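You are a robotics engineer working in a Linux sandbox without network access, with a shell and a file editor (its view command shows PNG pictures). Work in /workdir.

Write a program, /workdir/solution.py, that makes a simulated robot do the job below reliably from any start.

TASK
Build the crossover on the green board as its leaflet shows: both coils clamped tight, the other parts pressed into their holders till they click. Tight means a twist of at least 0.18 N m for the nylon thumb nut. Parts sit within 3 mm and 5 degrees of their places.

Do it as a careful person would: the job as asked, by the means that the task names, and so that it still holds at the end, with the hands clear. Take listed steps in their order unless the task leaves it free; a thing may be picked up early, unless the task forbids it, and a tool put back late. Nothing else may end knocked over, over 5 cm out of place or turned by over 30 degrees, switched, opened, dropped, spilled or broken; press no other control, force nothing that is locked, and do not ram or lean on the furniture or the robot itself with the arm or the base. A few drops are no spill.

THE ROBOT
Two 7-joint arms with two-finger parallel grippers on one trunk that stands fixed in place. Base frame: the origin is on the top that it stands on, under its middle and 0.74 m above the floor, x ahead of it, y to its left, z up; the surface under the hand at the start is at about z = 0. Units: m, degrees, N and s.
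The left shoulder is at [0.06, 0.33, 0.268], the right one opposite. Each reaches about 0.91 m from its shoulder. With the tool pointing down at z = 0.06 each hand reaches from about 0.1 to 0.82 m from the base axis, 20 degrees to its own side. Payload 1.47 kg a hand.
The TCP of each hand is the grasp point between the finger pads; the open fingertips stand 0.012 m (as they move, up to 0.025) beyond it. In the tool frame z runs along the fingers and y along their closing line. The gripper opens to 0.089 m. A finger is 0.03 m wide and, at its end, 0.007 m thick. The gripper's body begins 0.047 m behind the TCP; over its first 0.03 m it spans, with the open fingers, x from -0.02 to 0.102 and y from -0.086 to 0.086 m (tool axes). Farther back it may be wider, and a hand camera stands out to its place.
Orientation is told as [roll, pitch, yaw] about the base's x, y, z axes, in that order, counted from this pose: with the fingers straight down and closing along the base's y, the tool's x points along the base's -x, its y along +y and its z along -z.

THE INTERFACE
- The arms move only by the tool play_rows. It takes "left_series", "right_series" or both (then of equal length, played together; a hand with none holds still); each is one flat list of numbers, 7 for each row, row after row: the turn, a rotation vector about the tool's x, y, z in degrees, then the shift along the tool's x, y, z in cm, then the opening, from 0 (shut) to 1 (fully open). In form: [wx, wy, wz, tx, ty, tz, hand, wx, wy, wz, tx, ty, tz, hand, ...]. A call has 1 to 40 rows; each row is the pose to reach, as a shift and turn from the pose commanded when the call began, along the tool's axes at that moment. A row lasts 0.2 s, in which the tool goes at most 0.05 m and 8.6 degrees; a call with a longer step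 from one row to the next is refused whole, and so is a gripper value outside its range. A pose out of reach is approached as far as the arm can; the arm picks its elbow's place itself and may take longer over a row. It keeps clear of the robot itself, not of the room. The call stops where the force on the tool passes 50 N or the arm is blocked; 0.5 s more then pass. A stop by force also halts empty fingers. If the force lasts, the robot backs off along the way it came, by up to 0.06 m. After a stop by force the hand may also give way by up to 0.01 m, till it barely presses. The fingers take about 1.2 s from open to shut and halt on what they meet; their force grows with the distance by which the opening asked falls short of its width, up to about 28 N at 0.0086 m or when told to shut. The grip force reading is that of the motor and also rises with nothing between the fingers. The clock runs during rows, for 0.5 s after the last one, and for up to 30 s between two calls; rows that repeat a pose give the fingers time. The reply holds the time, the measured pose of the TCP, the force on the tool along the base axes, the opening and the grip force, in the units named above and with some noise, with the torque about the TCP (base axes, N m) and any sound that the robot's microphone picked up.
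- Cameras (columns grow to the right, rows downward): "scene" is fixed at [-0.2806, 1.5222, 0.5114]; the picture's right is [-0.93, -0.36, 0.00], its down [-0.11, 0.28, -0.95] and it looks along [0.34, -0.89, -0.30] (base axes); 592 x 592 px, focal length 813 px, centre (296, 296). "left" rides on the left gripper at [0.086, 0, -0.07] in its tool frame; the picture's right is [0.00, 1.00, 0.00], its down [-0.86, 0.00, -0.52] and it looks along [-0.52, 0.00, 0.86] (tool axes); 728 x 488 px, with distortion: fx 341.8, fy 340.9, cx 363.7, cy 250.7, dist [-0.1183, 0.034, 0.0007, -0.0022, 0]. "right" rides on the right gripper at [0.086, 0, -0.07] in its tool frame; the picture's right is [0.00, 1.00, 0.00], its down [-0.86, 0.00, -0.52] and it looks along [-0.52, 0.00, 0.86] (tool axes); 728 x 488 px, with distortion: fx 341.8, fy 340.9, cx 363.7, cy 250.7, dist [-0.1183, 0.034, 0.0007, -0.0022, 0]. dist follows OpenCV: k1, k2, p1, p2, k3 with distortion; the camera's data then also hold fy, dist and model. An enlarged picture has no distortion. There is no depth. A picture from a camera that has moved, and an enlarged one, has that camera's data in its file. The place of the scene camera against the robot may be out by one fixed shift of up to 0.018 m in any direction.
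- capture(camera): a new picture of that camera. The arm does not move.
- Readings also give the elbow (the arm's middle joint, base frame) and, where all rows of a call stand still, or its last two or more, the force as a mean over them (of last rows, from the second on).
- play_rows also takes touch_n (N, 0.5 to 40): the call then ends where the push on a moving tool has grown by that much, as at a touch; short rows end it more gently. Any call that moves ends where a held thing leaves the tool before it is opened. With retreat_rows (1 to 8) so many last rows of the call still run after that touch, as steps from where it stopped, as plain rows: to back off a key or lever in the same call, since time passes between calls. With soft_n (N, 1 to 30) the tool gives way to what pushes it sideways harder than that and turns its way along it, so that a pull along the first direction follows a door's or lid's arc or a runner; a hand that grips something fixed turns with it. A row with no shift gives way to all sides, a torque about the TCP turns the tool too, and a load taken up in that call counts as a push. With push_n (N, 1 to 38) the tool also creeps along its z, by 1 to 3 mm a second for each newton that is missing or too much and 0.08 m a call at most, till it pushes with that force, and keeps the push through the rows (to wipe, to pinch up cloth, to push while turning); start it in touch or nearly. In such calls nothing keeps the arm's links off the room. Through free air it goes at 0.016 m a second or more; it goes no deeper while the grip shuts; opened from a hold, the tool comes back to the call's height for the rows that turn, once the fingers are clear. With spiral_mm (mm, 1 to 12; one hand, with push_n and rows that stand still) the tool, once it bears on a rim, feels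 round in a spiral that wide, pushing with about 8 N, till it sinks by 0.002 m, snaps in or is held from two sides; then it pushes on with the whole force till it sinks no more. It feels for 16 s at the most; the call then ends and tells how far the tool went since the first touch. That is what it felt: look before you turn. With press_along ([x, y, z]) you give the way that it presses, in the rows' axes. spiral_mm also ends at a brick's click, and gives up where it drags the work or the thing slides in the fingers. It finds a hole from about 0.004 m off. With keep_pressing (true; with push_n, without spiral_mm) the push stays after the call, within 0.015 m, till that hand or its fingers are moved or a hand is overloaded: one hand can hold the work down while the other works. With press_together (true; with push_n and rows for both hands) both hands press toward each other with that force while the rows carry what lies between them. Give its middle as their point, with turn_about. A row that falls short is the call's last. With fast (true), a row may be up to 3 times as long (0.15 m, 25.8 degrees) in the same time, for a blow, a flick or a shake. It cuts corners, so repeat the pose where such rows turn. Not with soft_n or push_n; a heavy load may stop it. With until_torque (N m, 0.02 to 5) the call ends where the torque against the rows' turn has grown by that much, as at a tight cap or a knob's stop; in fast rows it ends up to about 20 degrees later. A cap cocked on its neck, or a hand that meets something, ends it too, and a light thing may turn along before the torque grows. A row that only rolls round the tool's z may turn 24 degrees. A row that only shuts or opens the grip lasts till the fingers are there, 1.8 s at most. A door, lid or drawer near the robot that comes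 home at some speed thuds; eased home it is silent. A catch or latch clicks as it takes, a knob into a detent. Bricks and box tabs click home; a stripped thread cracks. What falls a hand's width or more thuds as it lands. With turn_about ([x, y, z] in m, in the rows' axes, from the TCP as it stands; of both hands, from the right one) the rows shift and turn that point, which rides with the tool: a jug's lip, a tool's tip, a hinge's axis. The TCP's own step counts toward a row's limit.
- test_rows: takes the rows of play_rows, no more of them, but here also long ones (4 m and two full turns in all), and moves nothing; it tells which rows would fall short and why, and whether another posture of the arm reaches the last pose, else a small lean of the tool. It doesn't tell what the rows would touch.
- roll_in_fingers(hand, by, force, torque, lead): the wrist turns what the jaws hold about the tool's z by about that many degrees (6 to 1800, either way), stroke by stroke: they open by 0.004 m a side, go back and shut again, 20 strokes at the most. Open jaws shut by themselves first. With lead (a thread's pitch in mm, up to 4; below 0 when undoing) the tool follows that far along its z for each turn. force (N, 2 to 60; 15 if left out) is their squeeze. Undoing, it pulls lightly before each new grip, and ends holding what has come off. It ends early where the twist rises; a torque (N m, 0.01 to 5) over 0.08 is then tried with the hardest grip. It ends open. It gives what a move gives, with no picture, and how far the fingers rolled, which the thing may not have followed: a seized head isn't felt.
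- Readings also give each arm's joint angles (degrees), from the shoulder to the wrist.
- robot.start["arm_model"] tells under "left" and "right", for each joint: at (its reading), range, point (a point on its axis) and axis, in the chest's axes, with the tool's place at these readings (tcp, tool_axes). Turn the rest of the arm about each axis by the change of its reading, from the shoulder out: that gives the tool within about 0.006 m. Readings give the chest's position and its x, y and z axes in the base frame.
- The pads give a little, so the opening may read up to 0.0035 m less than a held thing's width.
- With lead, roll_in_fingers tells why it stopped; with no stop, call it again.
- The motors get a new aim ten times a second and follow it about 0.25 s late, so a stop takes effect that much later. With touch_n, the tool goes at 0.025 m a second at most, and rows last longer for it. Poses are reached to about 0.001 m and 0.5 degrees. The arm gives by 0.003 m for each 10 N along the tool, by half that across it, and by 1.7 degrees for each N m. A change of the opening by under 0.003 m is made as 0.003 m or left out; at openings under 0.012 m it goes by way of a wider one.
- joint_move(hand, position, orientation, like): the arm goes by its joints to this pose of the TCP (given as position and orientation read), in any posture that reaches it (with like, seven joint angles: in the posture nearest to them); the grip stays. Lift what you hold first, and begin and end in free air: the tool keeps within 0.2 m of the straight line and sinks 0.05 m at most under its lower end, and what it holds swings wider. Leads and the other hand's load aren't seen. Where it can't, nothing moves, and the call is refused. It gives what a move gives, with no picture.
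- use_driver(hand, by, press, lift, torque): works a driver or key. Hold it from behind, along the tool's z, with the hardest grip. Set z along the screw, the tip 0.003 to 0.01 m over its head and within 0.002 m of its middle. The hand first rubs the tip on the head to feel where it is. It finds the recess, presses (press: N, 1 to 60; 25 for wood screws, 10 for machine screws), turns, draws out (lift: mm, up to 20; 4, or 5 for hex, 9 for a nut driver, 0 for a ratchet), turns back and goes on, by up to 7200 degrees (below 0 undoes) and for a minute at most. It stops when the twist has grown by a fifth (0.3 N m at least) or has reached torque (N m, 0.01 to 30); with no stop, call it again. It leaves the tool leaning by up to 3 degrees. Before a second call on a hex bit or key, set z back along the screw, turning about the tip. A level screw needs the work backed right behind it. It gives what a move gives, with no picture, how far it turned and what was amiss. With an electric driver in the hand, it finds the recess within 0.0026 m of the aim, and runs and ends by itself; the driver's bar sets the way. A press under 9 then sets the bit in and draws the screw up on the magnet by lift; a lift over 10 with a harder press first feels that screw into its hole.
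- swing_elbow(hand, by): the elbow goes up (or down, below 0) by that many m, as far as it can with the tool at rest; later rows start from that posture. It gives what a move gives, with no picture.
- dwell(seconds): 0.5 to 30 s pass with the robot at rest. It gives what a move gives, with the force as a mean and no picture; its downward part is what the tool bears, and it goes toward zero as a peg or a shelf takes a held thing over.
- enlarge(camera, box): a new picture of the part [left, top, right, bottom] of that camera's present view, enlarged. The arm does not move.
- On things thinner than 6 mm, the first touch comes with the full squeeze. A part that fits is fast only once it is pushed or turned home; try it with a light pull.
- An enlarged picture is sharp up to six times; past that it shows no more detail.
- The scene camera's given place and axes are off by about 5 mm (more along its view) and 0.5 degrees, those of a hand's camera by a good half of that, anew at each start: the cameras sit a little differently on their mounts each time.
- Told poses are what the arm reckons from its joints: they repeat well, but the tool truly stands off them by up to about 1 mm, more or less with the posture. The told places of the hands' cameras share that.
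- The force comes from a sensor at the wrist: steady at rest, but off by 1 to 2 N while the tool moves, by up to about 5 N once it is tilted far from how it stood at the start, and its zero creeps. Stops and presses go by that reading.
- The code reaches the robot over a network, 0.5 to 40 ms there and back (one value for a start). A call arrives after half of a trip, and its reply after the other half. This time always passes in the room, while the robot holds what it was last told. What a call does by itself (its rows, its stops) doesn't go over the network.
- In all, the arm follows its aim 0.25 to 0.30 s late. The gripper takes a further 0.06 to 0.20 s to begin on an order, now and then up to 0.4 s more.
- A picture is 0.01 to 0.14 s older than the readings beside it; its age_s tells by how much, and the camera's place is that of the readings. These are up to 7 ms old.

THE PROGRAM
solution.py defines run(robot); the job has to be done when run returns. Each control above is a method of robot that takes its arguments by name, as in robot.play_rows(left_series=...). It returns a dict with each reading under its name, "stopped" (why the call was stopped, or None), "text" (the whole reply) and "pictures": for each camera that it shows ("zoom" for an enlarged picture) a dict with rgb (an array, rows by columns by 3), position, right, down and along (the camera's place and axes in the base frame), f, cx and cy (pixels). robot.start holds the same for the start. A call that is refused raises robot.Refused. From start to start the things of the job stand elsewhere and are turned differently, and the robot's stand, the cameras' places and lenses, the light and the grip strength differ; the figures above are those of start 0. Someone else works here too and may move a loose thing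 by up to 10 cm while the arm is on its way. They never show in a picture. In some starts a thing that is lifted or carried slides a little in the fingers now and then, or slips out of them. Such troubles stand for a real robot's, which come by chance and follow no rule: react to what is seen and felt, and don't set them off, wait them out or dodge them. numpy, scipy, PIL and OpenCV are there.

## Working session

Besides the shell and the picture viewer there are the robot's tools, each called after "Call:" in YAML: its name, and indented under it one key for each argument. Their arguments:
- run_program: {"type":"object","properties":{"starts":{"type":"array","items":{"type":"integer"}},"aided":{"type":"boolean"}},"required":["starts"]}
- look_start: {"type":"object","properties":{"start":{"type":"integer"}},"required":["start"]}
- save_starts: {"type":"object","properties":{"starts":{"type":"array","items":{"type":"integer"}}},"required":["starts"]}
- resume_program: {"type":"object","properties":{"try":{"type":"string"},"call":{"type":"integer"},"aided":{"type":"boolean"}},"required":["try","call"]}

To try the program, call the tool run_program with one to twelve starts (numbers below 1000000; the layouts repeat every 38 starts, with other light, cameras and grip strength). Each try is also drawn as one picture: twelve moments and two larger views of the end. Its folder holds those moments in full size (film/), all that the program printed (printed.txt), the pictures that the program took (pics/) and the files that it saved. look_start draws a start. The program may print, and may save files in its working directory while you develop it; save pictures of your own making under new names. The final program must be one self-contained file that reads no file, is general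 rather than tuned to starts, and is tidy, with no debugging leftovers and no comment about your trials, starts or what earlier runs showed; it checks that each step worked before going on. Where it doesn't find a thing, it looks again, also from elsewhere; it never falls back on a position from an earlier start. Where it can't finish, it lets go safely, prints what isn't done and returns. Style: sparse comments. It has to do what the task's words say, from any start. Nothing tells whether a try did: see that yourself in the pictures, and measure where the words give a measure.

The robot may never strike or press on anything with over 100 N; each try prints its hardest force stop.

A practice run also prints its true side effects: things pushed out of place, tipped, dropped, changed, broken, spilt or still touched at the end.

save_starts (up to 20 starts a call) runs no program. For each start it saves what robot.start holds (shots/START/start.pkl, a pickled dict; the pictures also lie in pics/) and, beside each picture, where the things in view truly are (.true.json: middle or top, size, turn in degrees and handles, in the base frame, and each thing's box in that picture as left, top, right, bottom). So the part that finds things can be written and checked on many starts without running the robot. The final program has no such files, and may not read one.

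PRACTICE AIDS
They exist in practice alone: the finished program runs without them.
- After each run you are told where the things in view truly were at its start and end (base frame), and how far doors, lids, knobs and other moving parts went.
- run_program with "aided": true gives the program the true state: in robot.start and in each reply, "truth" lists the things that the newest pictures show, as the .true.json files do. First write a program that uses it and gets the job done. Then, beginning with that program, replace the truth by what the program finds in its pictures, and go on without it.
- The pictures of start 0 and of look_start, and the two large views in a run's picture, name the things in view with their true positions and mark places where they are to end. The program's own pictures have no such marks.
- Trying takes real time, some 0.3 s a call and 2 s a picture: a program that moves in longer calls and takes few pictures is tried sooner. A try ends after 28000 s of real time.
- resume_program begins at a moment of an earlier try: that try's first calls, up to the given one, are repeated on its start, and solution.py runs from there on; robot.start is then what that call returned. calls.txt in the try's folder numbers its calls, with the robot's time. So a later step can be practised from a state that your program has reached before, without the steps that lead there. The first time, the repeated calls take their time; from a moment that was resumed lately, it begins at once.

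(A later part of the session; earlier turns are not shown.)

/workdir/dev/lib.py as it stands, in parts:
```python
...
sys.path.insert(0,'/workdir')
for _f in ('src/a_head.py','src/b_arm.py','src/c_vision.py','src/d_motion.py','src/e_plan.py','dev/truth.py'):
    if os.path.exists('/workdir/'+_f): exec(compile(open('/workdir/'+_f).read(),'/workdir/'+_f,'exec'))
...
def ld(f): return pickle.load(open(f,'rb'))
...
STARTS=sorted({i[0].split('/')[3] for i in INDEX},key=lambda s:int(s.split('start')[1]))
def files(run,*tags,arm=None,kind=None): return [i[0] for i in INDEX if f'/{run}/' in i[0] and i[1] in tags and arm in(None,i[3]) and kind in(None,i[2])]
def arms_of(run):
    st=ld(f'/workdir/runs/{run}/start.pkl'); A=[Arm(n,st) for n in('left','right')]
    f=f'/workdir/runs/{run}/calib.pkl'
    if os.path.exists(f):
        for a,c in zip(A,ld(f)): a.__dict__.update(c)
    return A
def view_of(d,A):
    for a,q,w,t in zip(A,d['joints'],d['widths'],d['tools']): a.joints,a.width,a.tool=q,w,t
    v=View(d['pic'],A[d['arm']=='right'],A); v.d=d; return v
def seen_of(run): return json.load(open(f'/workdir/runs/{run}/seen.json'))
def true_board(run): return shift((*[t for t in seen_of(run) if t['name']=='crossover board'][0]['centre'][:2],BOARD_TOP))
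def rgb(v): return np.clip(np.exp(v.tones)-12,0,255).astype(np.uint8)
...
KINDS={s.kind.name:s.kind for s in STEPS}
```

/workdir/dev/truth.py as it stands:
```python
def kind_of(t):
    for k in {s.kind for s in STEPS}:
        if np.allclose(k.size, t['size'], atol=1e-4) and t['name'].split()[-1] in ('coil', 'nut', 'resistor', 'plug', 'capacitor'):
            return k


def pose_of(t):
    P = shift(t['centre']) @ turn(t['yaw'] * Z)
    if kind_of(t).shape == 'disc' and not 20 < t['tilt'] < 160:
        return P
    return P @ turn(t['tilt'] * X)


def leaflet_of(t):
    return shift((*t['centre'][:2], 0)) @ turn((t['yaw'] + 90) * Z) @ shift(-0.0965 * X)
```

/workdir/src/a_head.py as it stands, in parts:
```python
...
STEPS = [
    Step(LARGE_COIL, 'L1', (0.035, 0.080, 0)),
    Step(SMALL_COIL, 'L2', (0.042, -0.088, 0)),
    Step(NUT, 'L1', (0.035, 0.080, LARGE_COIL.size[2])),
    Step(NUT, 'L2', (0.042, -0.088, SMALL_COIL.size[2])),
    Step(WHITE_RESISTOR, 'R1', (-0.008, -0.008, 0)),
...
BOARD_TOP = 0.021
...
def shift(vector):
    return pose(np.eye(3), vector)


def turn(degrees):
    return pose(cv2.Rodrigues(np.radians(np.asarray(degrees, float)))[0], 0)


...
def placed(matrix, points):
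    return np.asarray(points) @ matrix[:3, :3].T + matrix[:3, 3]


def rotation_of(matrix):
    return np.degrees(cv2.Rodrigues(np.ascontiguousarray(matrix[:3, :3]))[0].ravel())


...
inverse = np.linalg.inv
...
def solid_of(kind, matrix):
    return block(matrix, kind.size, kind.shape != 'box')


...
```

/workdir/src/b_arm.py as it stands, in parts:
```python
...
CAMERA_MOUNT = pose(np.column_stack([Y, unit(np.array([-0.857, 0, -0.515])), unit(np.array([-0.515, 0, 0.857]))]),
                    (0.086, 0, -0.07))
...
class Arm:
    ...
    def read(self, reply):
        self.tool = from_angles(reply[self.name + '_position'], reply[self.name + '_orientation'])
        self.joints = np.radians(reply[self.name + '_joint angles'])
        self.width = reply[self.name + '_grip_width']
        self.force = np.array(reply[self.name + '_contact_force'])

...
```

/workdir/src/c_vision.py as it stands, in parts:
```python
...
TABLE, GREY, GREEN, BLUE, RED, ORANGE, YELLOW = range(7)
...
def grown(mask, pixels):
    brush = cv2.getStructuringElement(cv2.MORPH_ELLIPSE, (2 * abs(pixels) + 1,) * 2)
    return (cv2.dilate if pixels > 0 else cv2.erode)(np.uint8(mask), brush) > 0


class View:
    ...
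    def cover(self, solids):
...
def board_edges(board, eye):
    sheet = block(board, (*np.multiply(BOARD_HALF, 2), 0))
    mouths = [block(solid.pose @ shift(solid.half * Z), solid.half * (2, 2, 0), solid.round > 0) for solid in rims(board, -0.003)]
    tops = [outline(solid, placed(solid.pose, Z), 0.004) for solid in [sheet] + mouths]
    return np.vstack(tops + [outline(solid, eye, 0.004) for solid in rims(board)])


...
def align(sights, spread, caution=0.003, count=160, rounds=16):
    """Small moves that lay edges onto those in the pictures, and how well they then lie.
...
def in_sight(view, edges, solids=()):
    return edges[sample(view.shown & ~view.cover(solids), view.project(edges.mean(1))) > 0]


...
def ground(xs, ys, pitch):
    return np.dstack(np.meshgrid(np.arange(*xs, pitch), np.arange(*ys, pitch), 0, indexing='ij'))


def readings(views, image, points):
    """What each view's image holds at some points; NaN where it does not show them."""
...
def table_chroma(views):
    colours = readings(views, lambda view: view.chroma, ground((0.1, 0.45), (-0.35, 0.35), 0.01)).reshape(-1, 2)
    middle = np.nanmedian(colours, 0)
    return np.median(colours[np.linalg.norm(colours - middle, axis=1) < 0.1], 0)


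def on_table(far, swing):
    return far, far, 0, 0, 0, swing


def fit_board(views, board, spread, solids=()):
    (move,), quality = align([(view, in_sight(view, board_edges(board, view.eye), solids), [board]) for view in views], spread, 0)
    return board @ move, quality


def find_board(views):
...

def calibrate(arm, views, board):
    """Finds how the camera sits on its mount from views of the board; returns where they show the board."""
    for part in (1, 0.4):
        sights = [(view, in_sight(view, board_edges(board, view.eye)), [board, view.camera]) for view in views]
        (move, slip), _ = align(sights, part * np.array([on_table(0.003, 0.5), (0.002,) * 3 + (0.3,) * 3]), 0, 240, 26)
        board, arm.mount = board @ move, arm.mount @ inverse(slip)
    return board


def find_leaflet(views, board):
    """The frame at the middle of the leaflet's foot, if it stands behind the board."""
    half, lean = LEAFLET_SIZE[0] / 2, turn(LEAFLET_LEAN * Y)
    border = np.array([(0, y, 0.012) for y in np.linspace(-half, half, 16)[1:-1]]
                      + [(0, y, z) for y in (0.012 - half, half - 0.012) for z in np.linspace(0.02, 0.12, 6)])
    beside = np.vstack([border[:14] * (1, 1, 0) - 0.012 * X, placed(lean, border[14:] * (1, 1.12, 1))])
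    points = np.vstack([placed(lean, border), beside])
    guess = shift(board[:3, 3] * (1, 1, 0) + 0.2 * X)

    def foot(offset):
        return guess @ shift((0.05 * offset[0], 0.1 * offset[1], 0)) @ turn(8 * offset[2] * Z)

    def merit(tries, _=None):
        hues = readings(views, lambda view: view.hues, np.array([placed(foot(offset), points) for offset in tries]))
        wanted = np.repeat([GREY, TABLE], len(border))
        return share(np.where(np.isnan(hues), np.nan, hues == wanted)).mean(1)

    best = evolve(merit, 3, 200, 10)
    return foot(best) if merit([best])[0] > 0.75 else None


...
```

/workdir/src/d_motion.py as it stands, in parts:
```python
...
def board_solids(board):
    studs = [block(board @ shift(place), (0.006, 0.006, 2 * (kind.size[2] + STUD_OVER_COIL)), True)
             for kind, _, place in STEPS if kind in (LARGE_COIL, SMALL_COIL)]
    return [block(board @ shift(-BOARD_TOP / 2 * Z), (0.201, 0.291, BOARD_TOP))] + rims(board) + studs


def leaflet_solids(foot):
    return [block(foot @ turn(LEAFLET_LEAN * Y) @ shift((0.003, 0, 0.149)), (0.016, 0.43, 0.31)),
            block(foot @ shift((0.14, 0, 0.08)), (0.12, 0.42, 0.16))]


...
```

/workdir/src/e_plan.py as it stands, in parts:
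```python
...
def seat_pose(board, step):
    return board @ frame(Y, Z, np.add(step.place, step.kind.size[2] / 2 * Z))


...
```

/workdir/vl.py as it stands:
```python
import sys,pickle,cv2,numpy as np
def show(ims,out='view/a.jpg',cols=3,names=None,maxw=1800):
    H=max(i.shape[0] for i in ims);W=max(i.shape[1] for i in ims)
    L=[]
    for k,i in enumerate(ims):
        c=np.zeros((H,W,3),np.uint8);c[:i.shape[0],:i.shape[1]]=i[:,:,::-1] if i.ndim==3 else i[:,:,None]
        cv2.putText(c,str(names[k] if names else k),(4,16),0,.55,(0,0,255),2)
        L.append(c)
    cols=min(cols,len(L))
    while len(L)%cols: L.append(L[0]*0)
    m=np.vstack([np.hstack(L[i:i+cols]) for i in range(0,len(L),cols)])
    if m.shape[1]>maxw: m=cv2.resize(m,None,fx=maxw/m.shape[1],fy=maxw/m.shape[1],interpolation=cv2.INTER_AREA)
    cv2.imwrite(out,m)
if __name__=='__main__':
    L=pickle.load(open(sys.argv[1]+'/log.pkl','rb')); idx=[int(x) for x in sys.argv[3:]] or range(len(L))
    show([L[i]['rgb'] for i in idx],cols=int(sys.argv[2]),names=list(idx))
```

View /workdir/view/a.jpg

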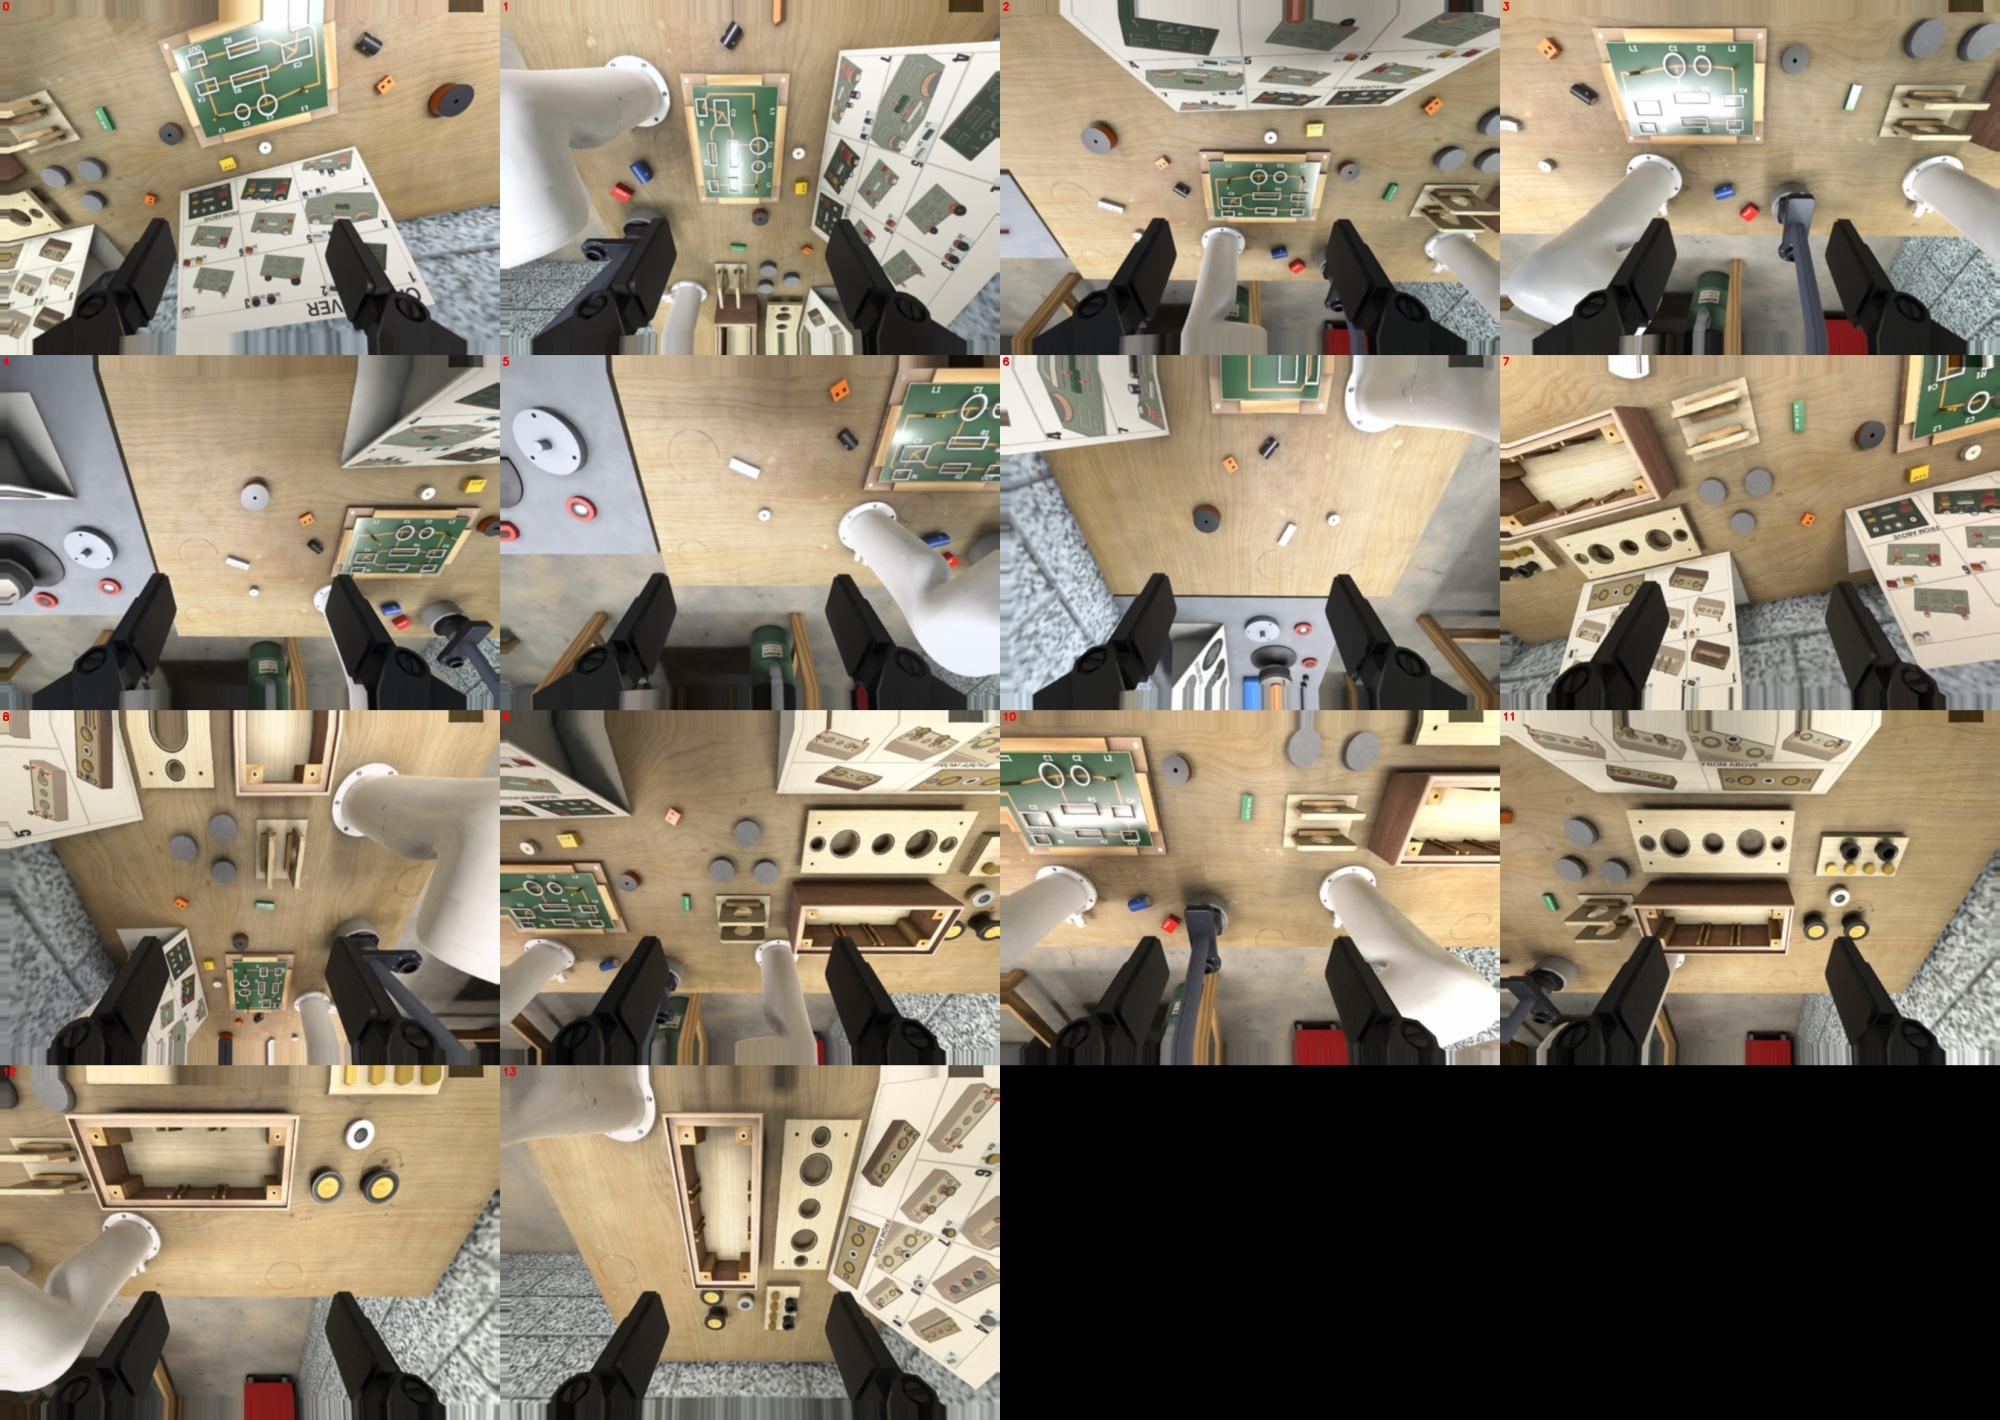

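```bash
cd /workdir && cat > /tmp/b1.py <<'E'
exec(open('/workdir/dev/lib.py').read())
np.set_printoptions(precision=1)
for run in STARTS[int(sys.argv[1])::2]:
    st=ld(f'/workdir/runs/{run}/start.pkl'); A=[Arm(n,st) for n in('left','right')]; old=arms_of(run)
    V=[view_of(ld(f),A) for f in files(run,'survey')]; t0=time.process_time()
    for a in A: a.table_chroma=table_chroma([v for v in V if v.arm is a])
    B0=true_board(run); B=find_board(V)
    if B is None: print(run,'NO BOARD'); continue
    q=fit_board(V,B,on_table(.001,.3))[1]
    foot=find_leaflet(V,B); F0=leaflet_of([t for t in seen_of(run) if t['name']=='crossover leaflet'][0])
    s='%s board %s %.1f q%.2f leaflet %s'%(run[4:],(B-B0)[:2,3]*1000,rotation_of(B)[2],q,None if foot is None else ((inverse(F0)@foot)[:2,3]*1000,rotation_of(inverse(F0)@foot)[2].round(1)))
    for a,o in zip(A,old):
        W=[view_of(ld(f),A) for f in files(run,'board',arm=a.name)]
        b=calibrate(a,W,B); E=inverse(o.mount)@a.mount
        s+=' | %s %s %.2f q%.2f dm %s %s'%(a.name[0],(b-B0)[:2,3]*1000,rotation_of(b)[2],fit_board(W,b,on_table(.0003,.1))[1],E[:3,3]*1000,rotation_of(E))
    print(s,'%.0fs'%(time.process_time()-t0),flush=True)
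E
(python3 /tmp/b1.py 0 > /tmp/b1_0.txt 2>&1 &) ; python3 /tmp/b1.py 1; sleep 20; cat /tmp/b1_0.txt; grep -h "slipped\|FOUND" runs/02[01]_*/log.txt runs/02[01]_*/printed.txt | cut -c1-260
```

```text
start1 board [ 2.5 -1.2] 0.0 q0.42 leaflet (array([-0.5,  0.9]), np.float64(-0.2)) | l [0.5 0.1] 0.64 q0.64 dm [-0.3  0.2  0. ] [ 0.   0.2 -0.6] | r [0.1 0.3] -0.15 q0.61 dm [0.4 0.8 0.3] [ 0.2 -0.1  0.2] 8s
start3 board [ 0.  -0.4] -0.5 q0.38 leaflet (array([-0.3, -3.7]), np.float64(0.6)) | l [-0.1 -0.4] -0.08 q0.63 dm [-0.1  0.2  0.1] [0.1 0.  0.1] | r [-0.2 -0.2] -0.48 q0.61 dm [0.9 0.3 0.1] [ 0.1 -0.3  0.4] 6s
start5 board [0.5 0.3] 0.1 q0.29 leaflet (array([ 1.4, -2. ]), np.float64(0.1)) | l [0.1 0. ] -0.42 q0.62 dm [1.  0.3 0. ] [ 0.1 -0.3  0.3] | r [-0.1 -0. ] -0.19 q0.63 dm [0.9 0.6 0.2] [ 0.1 -0.3  0.1] 6s
start7 board [ 0.7 -2.4] 0.4 q0.32 leaflet (array([ 0.4, -4.3]), np.float64(-0.2)) | l [-0.6  0.3] 0.60 q0.62 dm [-1.   0.5 -0.1] [ 0.1  0.3 -0.5] | r [-0.1  0. ] 0.06 q0.62 dm [0.5 0.7 0.2] [ 0.2 -0.1 -0.1] 5s
start9 board [ 0.1 -0.2] -0.0 q0.25 leaflet (array([ 1.3, -1.9]), np.float64(0.0)) | l [-0.1  0.1] 0.17 q0.60 dm [ 0.4  0.3 -0.1] [ 0.  -0.  -0.2] | r [-0.9  0.4] 0.10 q0.62 dm [ 0.6 -0.   0.2] [ 0.  -0.1 -0.1] 5s
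start11 board [0.7 0. ] 0.0 q0.36 leaflet (array([1.4, 4.8]), np.float64(-1.2)) | l [-0.1 -0.1] 0.37 q0.62 dm [-0.   0.   0.1] [ 0.   0.1 -0.3] | r [ 0.8 -0.4] 0.16 q0.63 dm [-0.6  0.6  0.2] [ 0.2  0.2 -0.2] 5s
start0 board [2.  1.3] -0.0 q0.34 leaflet (array([2.3, 5.4]), np.float64(-1.0)) | l [-0.2  0.2] 0.43 q0.62 dm [-0.5  0.3 -0. ] [ 0.1  0.2 -0.3] | r [-0.   0.9] 0.14 q0.63 dm [ 0.2 -0.1  0.2] [-0. -0. -0.] 8s
start2 board [-0.4  0.2] 0.1 q0.36 leaflet (array([-3.6,  0.7]), np.float64(0.1)) | l [ 0.6 -0.2] 0.32 q0.62 dm [-0.1 -0.1 -0. ] [-0.   0.1 -0.3] | r [0.  0.1] -0.13 q0.63 dm [0.2 0.9 0.3] [ 0.2 -0.1  0.1] 6s
start4 board [0.6 1.4] -0.1 q0.34 leaflet (array([-3.3,  5.4]), np.float64(0.2)) | l [-0.1  0.4] -0.68 q0.62 dm [1.1 0.3 0.1] [ 0.1 -0.4  0.6] | r [-0.2 -0.2] 0.25 q0.61 dm [-0.1  0.3 -0.1] [ 0.1  0.1 -0.1] 6s
start6 board [ 0.7 -0.3] 0.1 q0.39 leaflet (array([0.1, 2.2]), np.float64(0.2)) | l [-0.3 -0.1] 0.52 q0.62 dm [-1.3  0.2  0.2] [ 0.1  0.4 -0.5] | r [-0.2  0.1] 1.03 q0.62 dm [-0.9  0.8  0.3] [ 0.2  0.4 -1. ] 5s
start8 board [-2.3  1.9] -0.3 q0.27 leaflet (array([2.5, 4.1]), np.float64(-0.9)) | l [-1.7 -0.1] -0.91 q0.59 dm [ 0.8 -0.9  0. ] [-0.2 -0.3  0.7] | r [-0.2  0.3] -0.56 q0.63 dm [0.8 0.8 0.3] [ 0.2 -0.3  0.5] 5s
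start10 board [-0.2 -1.3] -0.1 q0.39 leaflet (array([-2.5,  1.4]), np.float64(-0.2)) | l [-0.8 -0. ] 0.32 q0.61 dm [-1.4  0.3  0.1] [ 0.1  0.4 -0.4] | r [-0.3  0.3] 0.24 q0.63 dm [-0.1  0.5 -0.1] [ 0.1  0.  -0.1] 5s
start12 board [ 2.1 -2.1] 0.2 q0.32 leaflet (array([-0.8, -1.2]), np.float64(-0.4)) | l [-0.1  0.2] 0.36 q0.61 dm [-0.2  0.7  0.1] [ 0.2  0.1 -0.3] | r [ 0.8 -0.9] 0.23 q0.62 dm [-1.2  1.3  0.2] [ 0.3  0.3 -0.3] 6s
   FOUND {'name': 'round capacitor', 'centre': [0.34, 0.22, 0.023], 'size': [0.03, 0.03, 0.046], 'yaw': -9.0, 'tilt': 180, 'foot_top_z': [0.0, 0.046]} lost at [340. 220.  23.]
   FOUND {'name': 'round capacitor', 'centre': [0.34, 0.22, 0.023], 'size': [0.03, 0.03, 0.046], 'yaw': -9.0, 'tilt': 180, 'foot_top_z': [0.0, 0.046]} lost at [340. 220.  23.]
   FOUND {'name': 'round capacitor', 'centre': [0.34, 0.22, 0.023], 'size': [0.03, 0.03, 0.046], 'yaw': -9.0, 'tilt': 180, 'foot_top_z': [0.0, 0.046]} lost at [340. 220.  23.]
   FOUND {'name': 'round capacitor', 'centre': [0.34, 0.22, 0.023], 'size': [0.03, 0.03, 0.046], 'yaw': -9.0, 'tilt': 180, 'foot_top_z': [0.0, 0.046]} lost at [340. 220.  23.]
   FOUND {'name': 'round capacitor', 'centre': [0.34, 0.22, 0.023], 'size': [0.03, 0.03, 0.046], 'yaw': -9.0, 'tilt': 180, 'foot_top_z': [0.0, 0.046]} lost at [340. 220.  23.]
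   FOUND {'name': 'round capacitor', 'centre': [0.34, 0.22, 0.023], 'size': [0.03, 0.03, 0.046], 'yaw': -9.0, 'tilt': 180, 'foot_top_z': [0.0, 0.046]} lost at [340. 220.  23.]
   FOUND {'name': 'round capacitor', 'centre': [0.34, 0.22, 0.023], 'size': [0.03, 0.03, 0.046], 'yaw': -9.0, 'tilt': 180, 'foot_top_z': [0.0, 0.046]} lost at [340. 220.  23.]
   FOUND {'name': 'round capacitor', 'centre': [0.34, 0.22, 0.023], 'size': [0.03, 0.03, 0.046], 'yaw': -9.0, 'tilt': 180, 'foot_top_z': [0.0, 0.046]} lost at [340. 220.  23.]
   FOUND {'name': 'round capacitor', 'centre': [0.34, 0.22, 0.023], 'size': [0.03, 0.03, 0.046], 'yaw': -9.0, 'tilt': 180, 'foot_top_z': [0.0, 0.046]} lost at [340. 220.  23.]
   FOUND {'name': 'round capacitor', 'centre': [0.34, 0.22, 0.023], 'size': [0.03, 0.03, 0.046], 'yaw': -9.0, 'tilt': 180, 'foot_top_z': [0.0, 0.046]} lost at [340. 220.  23.]
   FOUND {'name': 'round capacitor', 'centre': [0.34, 0.22, 0.023], 'size': [0.03, 0.03, 0.046], 'yaw': -9.0, 'tilt': 180, 'foot_top_z': [0.0, 0.046]} lost at [340. 220.  23.]
   FOUND {'name': 'round capacitor', 'centre': [0.34, 0.22, 0.023], 'size': [0.03, 0.03, 0.046], 'yaw': -9.0, 'tilt': 180, 'foot_top_z': [0.0, 0.046]} lost at [340. 220.  23.]
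   FOUND {'name': 'round capacitor', 'centre': [0.34, 0.22, 0.023], 'size': [0.03, 0.03, 0.046], 'yaw': -9.0, 'tilt': 180, 'foot_top_z': [0.0, 0.046]} lost at [340. 220.  23.]
   FOUND {'name': 'round capacitor', 'centre': [0.34, 0.22, 0.023], 'size': [0.03, 0.03, 0.046], 'yaw': -9.0, 'tilt': 180, 'foot_top_z': [0.0, 0.046]} lost at [340. 220.  23.]
   FOUND {'name': 'round capacitor', 'centre': [0.34, 0.22, 0.023], 'size': [0.03, 0.03, 0.046], 'yaw': -9.0, 'tilt': 180, 'foot_top_z': [0.0, 0.046]} lost at [340. 220.  23.]
   FOUND {'name': 'round capacitor', 'centre': [0.34, 0.22, 0.023], 'size': [0.03, 0.03, 0.046], 'yaw': -9.0, 'tilt': 180, 'foot_top_z': [0.0, 0.046]} lost at [340. 220.  23.]
   FOUND {'name': 'round capacitor', 'centre': [0.28, 0.226, 0.011], 'size': [0.022, 0.022, 0.036], 'yaw': 125.0, 'tilt': 90, 'foot_top_z': [-0.004, 0.027]} lost at [314.6 257.5  95.2]
   FOUND {'name': 'ceramic resistor', 'centre': [0.016, -0.25, 0.006], 'size': [0.046, 0.012, 0.018], 'yaw': -140.0, 'tilt': 90, 'foot_top_z': [0.0, 0.012]} lost at [  16. -250.    6.]
   FOUND {'name': 'ceramic resistor', 'centre': [0.016, -0.25, 0.006], 'size': [0.046, 0.012, 0.018], 'yaw': -140.0, 'tilt': 90, 'foot_top_z': [0.0, 0.012]} lost at [  16. -250.    6.]
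   FOUND {'name': 'ceramic resistor', 'centre': [0.016, -0.25, 0.006], 'size': [0.046, 0.012, 0.018], 'yaw': -140.0, 'tilt': 90, 'foot_top_z': [0.0, 0.012]} lost at [  16. -250.    6.]
   FOUND {'name': 'ceramic resistor', 'centre': [0.016, -0.25, 0.006], 'size': [0.046, 0.012, 0.018], 'yaw': -140.0, 'tilt': 90, 'foot_top_z': [0.0, 0.012]} lost at [  16. -250.    6.]
   FOUND {'name': 'ceramic resistor', 'centre': [0.016, -0.25, 0.006], 'size': [0.046, 0.012, 0.018], 'yaw': -140.0, 'tilt': 90, 'foot_top_z': [0.0, 0.012]} lost at [  16. -250.    6.]
   FOUND {'name': 'ceramic resistor', 'centre': [0.016, -0.25, 0.006], 'size': [0.046, 0.012, 0.018], 'yaw': -140.0, 'tilt': 90, 'foot_top_z': [0.0, 0.012]} lost at [  16. -250.    6.]
   FOUND {'name': 'ceramic resistor', 'centre': [0.016, -0.25, 0.006], 'size': [0.046, 0.012, 0.018], 'yaw': -140.0, 'tilt': 90, 'foot_top_z': [0.0, 0.012]} lost at [  16. -250.    6.]
   FOUND {'name': 'ceramic resistor', 'centre': [0.016, -0.25, 0.006], 'size': [0.046, 0.012, 0.018], 'yaw': -140.0, 'tilt': 90, 'foot_top_z': [0.0, 0.012]} lost at [  16. -250.    6.]
   FOUND {'name': 'ceramic resistor', 'centre': [0.016, -0.25, 0.006], 'size': [0.046, 0.012, 0.018], 'yaw': -140.0, 'tilt': 90, 'foot_top_z': [0.0, 0.012]} lost at [  16. -250.    6.]
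   FOUND {'name': 'ceramic resistor', 'centre': [0.016, -0.25, 0.006], 'size': [0.046, 0.012, 0.018], 'yaw': -140.0, 'tilt': 90, 'foot_top_z': [0.0, 0.012]} lost at [  16. -250.    6.]
   FOUND {'name': 'ceramic resistor', 'centre': [0.016, -0.25, 0.006], 'size': [0.046, 0.012, 0.018], 'yaw': -140.0, 'tilt': 90, 'foot_top_z': [0.0, 0.012]} lost at [  16. -250.    6.]
   FOUND {'name': 'ceramic resistor', 'centre': [0.016, -0.25, 0.006], 'size': [0.046, 0.012, 0.018], 'yaw': -140.0, 'tilt': 90, 'foot_top_z': [0.0, 0.012]} lost at [  16. -250.    6.]
   FOUND {'name': 'ceramic resistor', 'centre': [0.016, -0.25, 0.006], 'size': [0.046, 0.012, 0.018], 'yaw': -140.0, 'tilt': 90, 'foot_top_z': [0.0, 0.012]} lost at [  16. -250.    6.]
   FOUND {'name': 'ceramic resistor', 'centre': [0.016, -0.25, 0.006], 'size': [0.046, 0.012, 0.018], 'yaw': -140.0, 'tilt': 90, 'foot_top_z': [0.0, 0.012]} lost at [  16. -250.    6.]
   FOUND {'name': 'ceramic resistor', 'centre': [0.016, -0.25, 0.006], 'size': [0.046, 0.012, 0.018], 'yaw': -140.0, 'tilt': 90, 'foot_top_z': [0.0, 0.012]} lost at [  16. -250.    6.]
   FOUND {'name': 'ceramic resistor', 'centre': [0.016, -0.25, 0.006], 'size': [0.046, 0.012, 0.018], 'yaw': -140.0, 'tilt': 90, 'foot_top_z': [0.0, 0.012]} lost at [  16. -250.    6.]
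   FOUND {'name': 'ceramic resistor', 'centre': [0.016, -0.25, 0.006], 'size': [0.046, 0.012, 0.018], 'yaw': -140.0, 'tilt': 90, 'foot_top_z': [0.0, 0.012]} lost at [  16. -250.    6.]
   FOUND {'name': 'ceramic resistor', 'centre': [0.016, -0.25, 0.006], 'size': [0.046, 0.012, 0.018], 'yaw': -140.0, 'tilt': 90, 'foot_top_z': [0.0, 0.012]} lost at [  16. -250.    6.]
   FOUND {'name': 'ceramic resistor', 'centre': [0.016, -0.25, 0.006], 'size': [0.046, 0.012, 0.018], 'yaw': -140.0, 'tilt': 90, 'foot_top_z': [0.0, 0.012]} lost at [  16. -250.    6.]
   FOUND {'name': 'terminal plug', 'centre': [0.423, 0.073, 0.007], 'size': [0.026, 0.014, 0.022], 'yaw': -82.0, 'tilt': 90, 'foot_top_z': [0.0, 0.014]} lost at [443.7  87.6  93.3]
   FOUND {'name': 'round capacitor', 'centre': [0.299, 0.16, 0.011], 'size': [0.022, 0.022, 0.036], 'yaw': 2.0, 'tilt': 90, 'foot_top_z': [-0.001, 0.024]} lost at [299.6 120.3 103. ]
C2: the black capacitor slipped out of the left hand
OUT: the plug slipped out of the left hand
C2: the black capacitor slipped out of the right hand
```

```bash
cd /workdir && cat > /tmp/b2.py <<'E'
exec(open('/workdir/dev/lib.py').read())
np.set_printoptions(precision=1,floatmode='fixed',sign=' ')
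def calibrate2(views, board, solids, parts=(1,.5,.25)):
    arms=list({view.arm.name:view.arm for view in views}.values())
    for part in parts:
        for arm in arms:
            sights = [(view, in_sight(view, board_edges(board, view.eye),solids), [board, view.camera]) for view in views if view.arm is arm]
            (move, slip), _ = align(sights, part * np.array([on_table(0.003, 0.5), (0.002,) * 3 + (0.3,) * 3]), 0, 240, 26)
            board, arm.mount = board @ move, arm.mount @ inverse(slip)
            arm.board=board
    return board
for run in STARTS[int(sys.argv[1])::2]:
    st=ld(f'/workdir/runs/{run}/start.pkl'); A=[Arm(n,st) for n in('left','right')]; old=arms_of(run)
    V=[view_of(ld(f),A) for f in files(run,'survey')]; t0=time.process_time()
    for a in A: a.table_chroma=table_chroma([v for v in V if v.arm is a])
    B0=true_board(run); B=find_board(V)
    foot=find_leaflet(V,B)
    W=[view_of(ld(f),A) for f in files(run,'board')]
    V=[v for v in V if np.linalg.norm(v.eye-B[:3,3])<.6]
    calibrate2(V+W,B,leaflet_solids(foot))
    s=run[4:].ljust(8)
    for a,o in zip(A,old):
        b=a.board; E=inverse(CAMERA_MOUNT)@a.mount
        s+=' | %s%d %s %5.2f q%.2f m %s %s'%(a.name[0],sum(v.arm is a for v in V),(b-B0)[:2,3]*1000,rotation_of(b)[2],fit_board([w for w in W if w.arm is a],b,on_table(.0003,.1))[1],E[:3,3]*1000,rotation_of(E))
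    print(s,'%.0fs'%(time.process_time()-t0),flush=True)
E
(python3 /tmp/b2.py 0 > /tmp/b1_0.txt 2>&1 &) ; python3 /tmp/b2.py 1; sleep 20; cat /tmp/b1_0.txt
```

```text
start1   | l5 [ 0.5  0.0]  0.01 q0.63 m [-0.7  1.5  0.5] [-0.0 -0.1  0.0] | r5 [ 0.1  0.3]  0.04 q0.61 m [-0.0  0.0 -3.2] [-0.2  0.1  0.0] 9s
start3   | l1 [-0.1 -0.4]  0.01 q0.63 m [-1.5 -1.5  4.9] [ 0.0  0.1 -0.1] | r7 [-0.2 -0.3] -0.03 q0.61 m [-0.4 -0.9 -0.2] [-0.0  0.2 -0.6] 7s
start5   | l2 [ 0.1 -0.0]  0.03 q0.62 m [ 1.3  0.6 -3.0] [-0.1 -0.0  0.1] | r5 [-0.1 -0.0]  0.09 q0.63 m [-1.5  3.5 -1.1] [-0.4  0.0  0.2] 6s
start7   | l2 [-0.6  0.3] -0.01 q0.62 m [-1.8 -0.7  3.0] [-0.1  0.0  0.1] | r6 [-0.1 -0.0] -0.01 q0.62 m [-0.9 -0.1 -7.5] [-0.7 -0.2 -0.4] 6s
start9   | l7 [-0.1  0.2]  0.07 q0.60 m [-1.6  2.9 -3.2] [-0.5  0.1  0.0] | r0 [-0.5  0.3] -0.40 q0.62 m [-0.3  2.5 -4.9] [ 0.0 -0.3  0.4] 6s
start11  | l2 [-0.1 -0.1]  0.04 q0.62 m [-0.5 -2.7 -3.5] [-0.2 -0.1 -0.1] | r5 [ 0.8 -0.4] -0.12 q0.63 m [ 1.4  1.5 -2.5] [ 0.1  0.1  0.1] 7s
start0   | l6 [-0.2  0.2]  0.08 q0.62 m [-0.3  0.4 -4.5] [ 0.0 -0.2 -0.3] | r2 [-0.0  0.9]  0.16 q0.63 m [ 1.1 -3.0  2.2] [-0.1  0.2 -0.1] 9s
start2   | l2 [ 0.6 -0.3] -0.03 q0.61 m [ 1.1 -2.3 -5.3] [ 0.0 -0.1 -0.0] | r5 [ 0.0  0.2]  0.02 q0.63 m [-0.8  1.0 -4.8] [-0.2 -0.1  0.1] 7s
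start4   | l5 [-0.1  0.4] -0.00 q0.62 m [-0.8  0.7 -5.3] [-0.4 -0.1 -0.3] | r5 [-0.1 -0.1]  0.14 q0.61 m [-1.6  0.7 -1.3] [ 0.1 -0.1  0.0] 7s
start6   | l5 [-0.2 -0.0] -0.12 q0.62 m [ 0.7  1.3  1.5] [ 0.2 -0.1  0.2] | r5 [-0.2  0.1] -0.06 q0.62 m [ 3.8  0.2  2.0] [-0.1  0.1 -0.1] 7s
start8   | l2 [-1.7 -0.1] -0.07 q0.59 m [-0.6 -0.4 -2.1] [-0.3  0.3 -0.1] | r5 [-0.2  0.2] -0.01 q0.63 m [-0.7  2.8 -1.5] [-0.4  0.4  0.0] 7s
start10  | l5 [-0.7 -0.1] -0.22 q0.61 m [ 0.5 -1.5 -2.5] [-0.2 -0.1  0.2] | r5 [-0.3  0.4]  0.07 q0.63 m [-2.5 -1.2 -1.4] [-0.3 -0.0  0.0] 8s
start12  | l2 [-0.1  0.3]  0.05 q0.61 m [ 1.8  0.6 -3.5] [-0.4  0.0  0.0] | r5 [ 0.9 -0.9]  0.08 q0.61 m [ 2.6 -2.1  0.6] [-0.5 -0.3 -0.3] 7s
```

```bash
cd /workdir && python3 - <<'E'
import re
s=open('src/c_vision.py').read()
old=s[s.index('def calibrate('):s.index('def find_leaflet(')]
new='''def calibrate(arm, views, board, solids, swing):
    """Finds how an arm's camera sits on its mount from views of the board; returns where they show the board."""
    for part in (1, 0.5, 0.25):
        sights = [(view, in_sight(view, board_edges(board, view.eye), solids), [board, view.camera]) for view in views]
        spread = part * np.array([on_table(0.003, swing), (0.002,) * 3 + (0.3,) * 3])
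        (move, slip), _ = align(sights, spread, 0, 240, 26)
        board, arm.mount = board @ move, arm.mount @ inverse(slip)
    return board


'''
s=s.replace(old,new)
open('src/c_vision.py','w').write(s)
E
cat > /tmp/b3.py <<'E'
exec(open('/workdir/dev/lib.py').read())
np.set_printoptions(precision=1,floatmode='fixed',sign=' ')
for run in STARTS[int(sys.argv[1])::2]:
    st=ld(f'/workdir/runs/{run}/start.pkl'); A=[Arm(n,st) for n in('left','right')]
    V=[view_of(ld(f),A) for f in files(run,'survey')]; t0=time.process_time()
    for a in A: a.table_chroma=table_chroma([v for v in V if v.arm is a])
    B0=true_board(run); B=find_board(V)
    foot=find_leaflet(V,B)
    W=[view_of(ld(f),A) for f in files(run,'board')]
    V=[v for v in V if np.linalg.norm(v.eye-B[:3,3])<.6]
    for a,sw in zip(sorted(A,key=lambda a:-a.side*B[1,3]),(.5,0)):
        a.board=B=calibrate(a,[v for v in V+W if v.arm is a],B,leaflet_solids(foot),sw)
    pickle.dump([dict(mount=a.mount,table_chroma=a.table_chroma,board=a.board) for a in A],open(f'runs/{run}/calib.pkl','wb'))
    del V,W
    R={'left':[],'right':[]}
    for f in files(run,'seat'):
        d=ld(f); v=view_of(d,A); kind=KINDS[d['kind']]
        sol=[solid_of(kind_of(t),pose_of(t)) for t in d['truth'] if kind_of(t)]
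        b,q=fit_board([v],v.arm.board,on_table(.001,.3),sol)
        tb=[t for t in d['truth'] if t['name']=='crossover board'][0]['centre']
        step=min(STEPS,key=lambda s:np.linalg.norm((seat_pose(B0,s)-d['guess'])[:2,3]))
        R[d['arm']].append([*(seat_pose(b,step)-seat_pose(shift((*tb[:2],BOARD_TOP)),step))[:2,3]*1000,rotation_of(b)[2]*10,q*10,*(np.array(tb[:2])-B0[:2,3])*1000])
    for a in A:
        r=np.array(R[a.name])
        if len(r): print(run[4:].ljust(8),a.name[0],(a.board-B0)[:2,3]*1000,'%5.2f'%rotation_of(a.board)[2],len(r),'mean',r.mean(0),'sd',r.std(0),'qmin %.1f'%r[:,3].min(),flush=True)
E
(python3 /tmp/b3.py 0 > /tmp/b1_0.txt 2>&1 &) ; python3 /tmp/b3.py 1; sleep 20; cat /tmp/b1_0.txt
```

```text
start1   l [ 0.5  0.0]  0.04 7 mean [ 0.6  0.3  0.7  6.0  0.0  0.0] sd [ 0.5  0.3  0.5  0.6  0.0  0.0] qmin 5.2
start1   r [ 0.1  0.3]  0.04 5 mean [-0.1  0.6 -0.2  6.7  0.0  0.0] sd [ 0.2  0.2  0.6  0.4  0.0  0.0] qmin 6.2
start3   l [-0.1 -0.4] -0.03 6 mean [ 0.1 -0.4 -1.2  6.1  0.0  0.2] sd [ 0.2  0.4  1.2  0.4  0.0  0.4] qmin 5.5
start3   r [-0.2 -0.3] -0.03 10 mean [-0.1 -0.2 -1.1  6.0  0.0  0.2] sd [ 0.4  0.4  1.4  0.4  0.0  0.4] qmin 5.4
start5   l [ 0.1 -0.0]  0.10 7 mean [ 0.3 -0.1 -0.6  6.2  0.0  0.0] sd [ 0.3  0.3  0.6  0.4  0.0  0.0] qmin 5.5
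start5   r [-0.1 -0.0]  0.10 10 mean [-0.1 -0.2 -0.2  6.0  0.0  0.0] sd [ 0.3  0.2  0.9  0.5  0.0  0.0] qmin 5.1
start7   l [-0.6  0.3] -0.02 6 mean [-0.5 -0.0 -0.0  6.0  0.2  0.3] sd [ 0.1  0.3  0.4  0.2  0.4  0.5] qmin 5.6
start7   r [-0.1 -0.0] -0.02 9 mean [-0.2 -0.2 -0.5  6.1  0.0  0.0] sd [ 0.5  0.3  0.4  0.3  0.0  0.0] qmin 5.7
start9   l [-0.0  0.2]  0.06 14 mean [-0.4  0.0  0.3  6.2  0.0  0.0] sd [ 0.6  0.5  1.7  0.6  0.0  0.0] qmin 5.0
start9   r [-0.8  0.4]  0.06 1 mean [-1.3 -0.2 -0.1  6.0  0.0  0.0] sd [ 0.0  0.0  0.0  0.0  0.0  0.0] qmin 6.0
start11  l [-0.2 -0.1] -0.12 1 mean [-0.6 -0.3 -1.4  5.3  0.0  0.0] sd [ 0.0  0.0  0.0  0.0  0.0  0.0] qmin 5.3
start11  r [ 0.8 -0.4] -0.12 4 mean [ 0.6 -0.4 -1.2  6.4  0.0  0.0] sd [ 0.3  0.2  0.7  0.1  0.0  0.0] qmin 6.3
start0   l [-0.2  0.2]  0.08 11 mean [-0.2  0.2 -1.2  6.3  0.0  0.1] sd [ 0.3  0.3  1.4  0.4  0.0  0.3] qmin 5.7
start0   r [ 0.0  0.9]  0.08 2 mean [-0.1  0.7 -1.4  5.7  0.0  0.0] sd [ 0.3  0.1  0.5  0.7  0.0  0.0] qmin 5.1
start2   l [ 0.6 -0.3]  0.03 3 mean [ 1.0 -0.1 -0.7  5.8  0.0  0.0] sd [ 0.6  0.3  0.9  0.8  0.0  0.0] qmin 5.0
start2   r [ 0.0  0.1]  0.03 11 mean [ 0.1  0.0  0.0  6.3  0.0  0.0] sd [ 0.4  0.5  1.2  0.3  0.0  0.0] qmin 5.8
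start4   l [-0.1  0.4]  0.14 12 mean [-0.3  0.2  0.4  5.9  0.0  0.2] sd [ 0.3  0.4  1.0  0.6  0.0  0.4] qmin 4.9
start4   r [-0.1 -0.1]  0.14 3 mean [ 0.1 -0.2 -0.2  6.4  0.0  0.7] sd [ 0.3  0.5  0.6  0.5  0.0  0.5] qmin 6.1
start6   l [-0.2 -0.0] -0.07 10 mean [-0.1 -0.4 -1.4  6.2  0.0  0.1] sd [ 0.2  0.2  0.9  0.5  0.0  0.3] qmin 5.1
start6   r [-0.2  0.1] -0.07 4 mean [-0.2 -0.3 -0.8  6.0  0.0  0.2] sd [ 0.2  0.3  0.7  0.5  0.0  0.4] qmin 5.5
start8   l [-1.7 -0.0] -0.02 7 mean [-1.1 -0.8  0.6  6.0  0.0  0.4] sd [ 0.6  0.5  1.3  0.6  0.0  0.5] qmin 4.8
start8   r [-0.2  0.2] -0.02 9 mean [-0.0  0.1 -1.2  6.3  0.0  0.0] sd [ 0.3  0.2  0.5  0.3  0.0  0.0] qmin 5.8
start10  l [-0.7  0.0]  0.08 6 mean [-0.9 -0.1 -2.3  6.0  0.0  0.0] sd [ 0.2  0.3  0.7  0.4  0.0  0.0] qmin 5.2
start10  r [-0.3  0.4]  0.08 8 mean [-0.2  0.0 -0.9  6.3  0.0  0.1] sd [ 0.4  0.3  0.5  0.4  0.0  0.3] qmin 5.6
start12  l [-0.1  0.3]  0.08 5 mean [-0.1  0.3 -0.7  5.7  0.0  0.0] sd [ 0.4  0.4  1.2  0.4  0.0  0.0] qmin 5.2
start12  r [ 0.9 -0.9]  0.08 11 mean [ 0.9 -0.5 -0.3  6.1  0.0  0.0] sd [ 0.4  0.6  0.8  0.4  0.0  0.0] qmin 5.4
```

```bash
cd /workdir && cat > /tmp/c1.py <<'E'
exec(open('/workdir/dev/lib.py').read())
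CELL=.01
def bare(view,known,steep=.045,area=4000):
    plain=(view.hues==TABLE)&~grown(view.steepness>steep,1)&(view.shown>0)
    _,labels,stats,_=cv2.connectedComponentsWithStats(np.uint8(grown(grown(plain,-1),1)),connectivity=4)
    wide=stats[:,cv2.CC_STAT_AREA]>area; wide[0]=False
    return np.uint8(grown(wide[labels],2)|view.cover(known))
def carve(views,known):
    cells=ground((0.0,.7),(-.9,.9),CELL)
    masks={v:bare(v,known) for v in views}
    standing=np.ones(cells.shape[:2],bool); H=np.zeros(cells.shape[:2])
    for z in np.arange(0,.3,CELL):
        seen=readings(views,masks.get,cells+(z+CELL/2)*Z)
        standing&=(np.nansum(seen,0)==0)&np.isfinite(seen).any(0)
        H[standing]=z+CELL
    return cells,H,masks
if __name__=='__main__':
  ims=[];names=[]
  for run in sys.argv[1:]:
    A=arms_of(run); V=[view_of(ld(f),A) for f in files(run,'survey')]; B=A[0].board; S=seen_of(run)
    foot=find_leaflet(V,B)
    known=board_solids(B)[:1]+[solid_of(kind_of(t),pose_of(t)) for t in S if kind_of(t)]
    t0=time.time(); cells,H,masks=carve(V,known); print(time.time()-t0)
    im=cv2.applyColorMap(np.uint8(np.sqrt(H/.3)*255),cv2.COLORMAP_JET)[::-1,::-1,::-1]; im=cv2.resize(im,None,fx=5,fy=5,interpolation=cv2.INTER_NEAREST)
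    for t in S:
        c=placed(shift(t['centre'])@turn(t['yaw']*Z),np.array([(1,1,0),(1,-1,0),(-1,-1,0),(-1,1,0)])*t['size']/2)
        cv2.polylines(im,[np.int32(np.c_[(.895-c[:,1])*500,(.695-c[:,0])*500])],True,(255,255,255),1)
    ims.append(im);names.append(run)
  show(ims,'view/a.jpg',2,names,1800)
  show([rgb(v)//(3-2*masks[v][...,None]) for v in V[6:14]],'view/b.jpg',4,None,1800)
E
python3 /tmp/c1.py 021_start8 021_start9 021_start11 021_start3 021_start6 021_start0
```

```text
0.8741874694824219
0.9148707389831543
0.8818888664245605
0.8556180000305176
0.9492170810699463
0.8459422588348389
```

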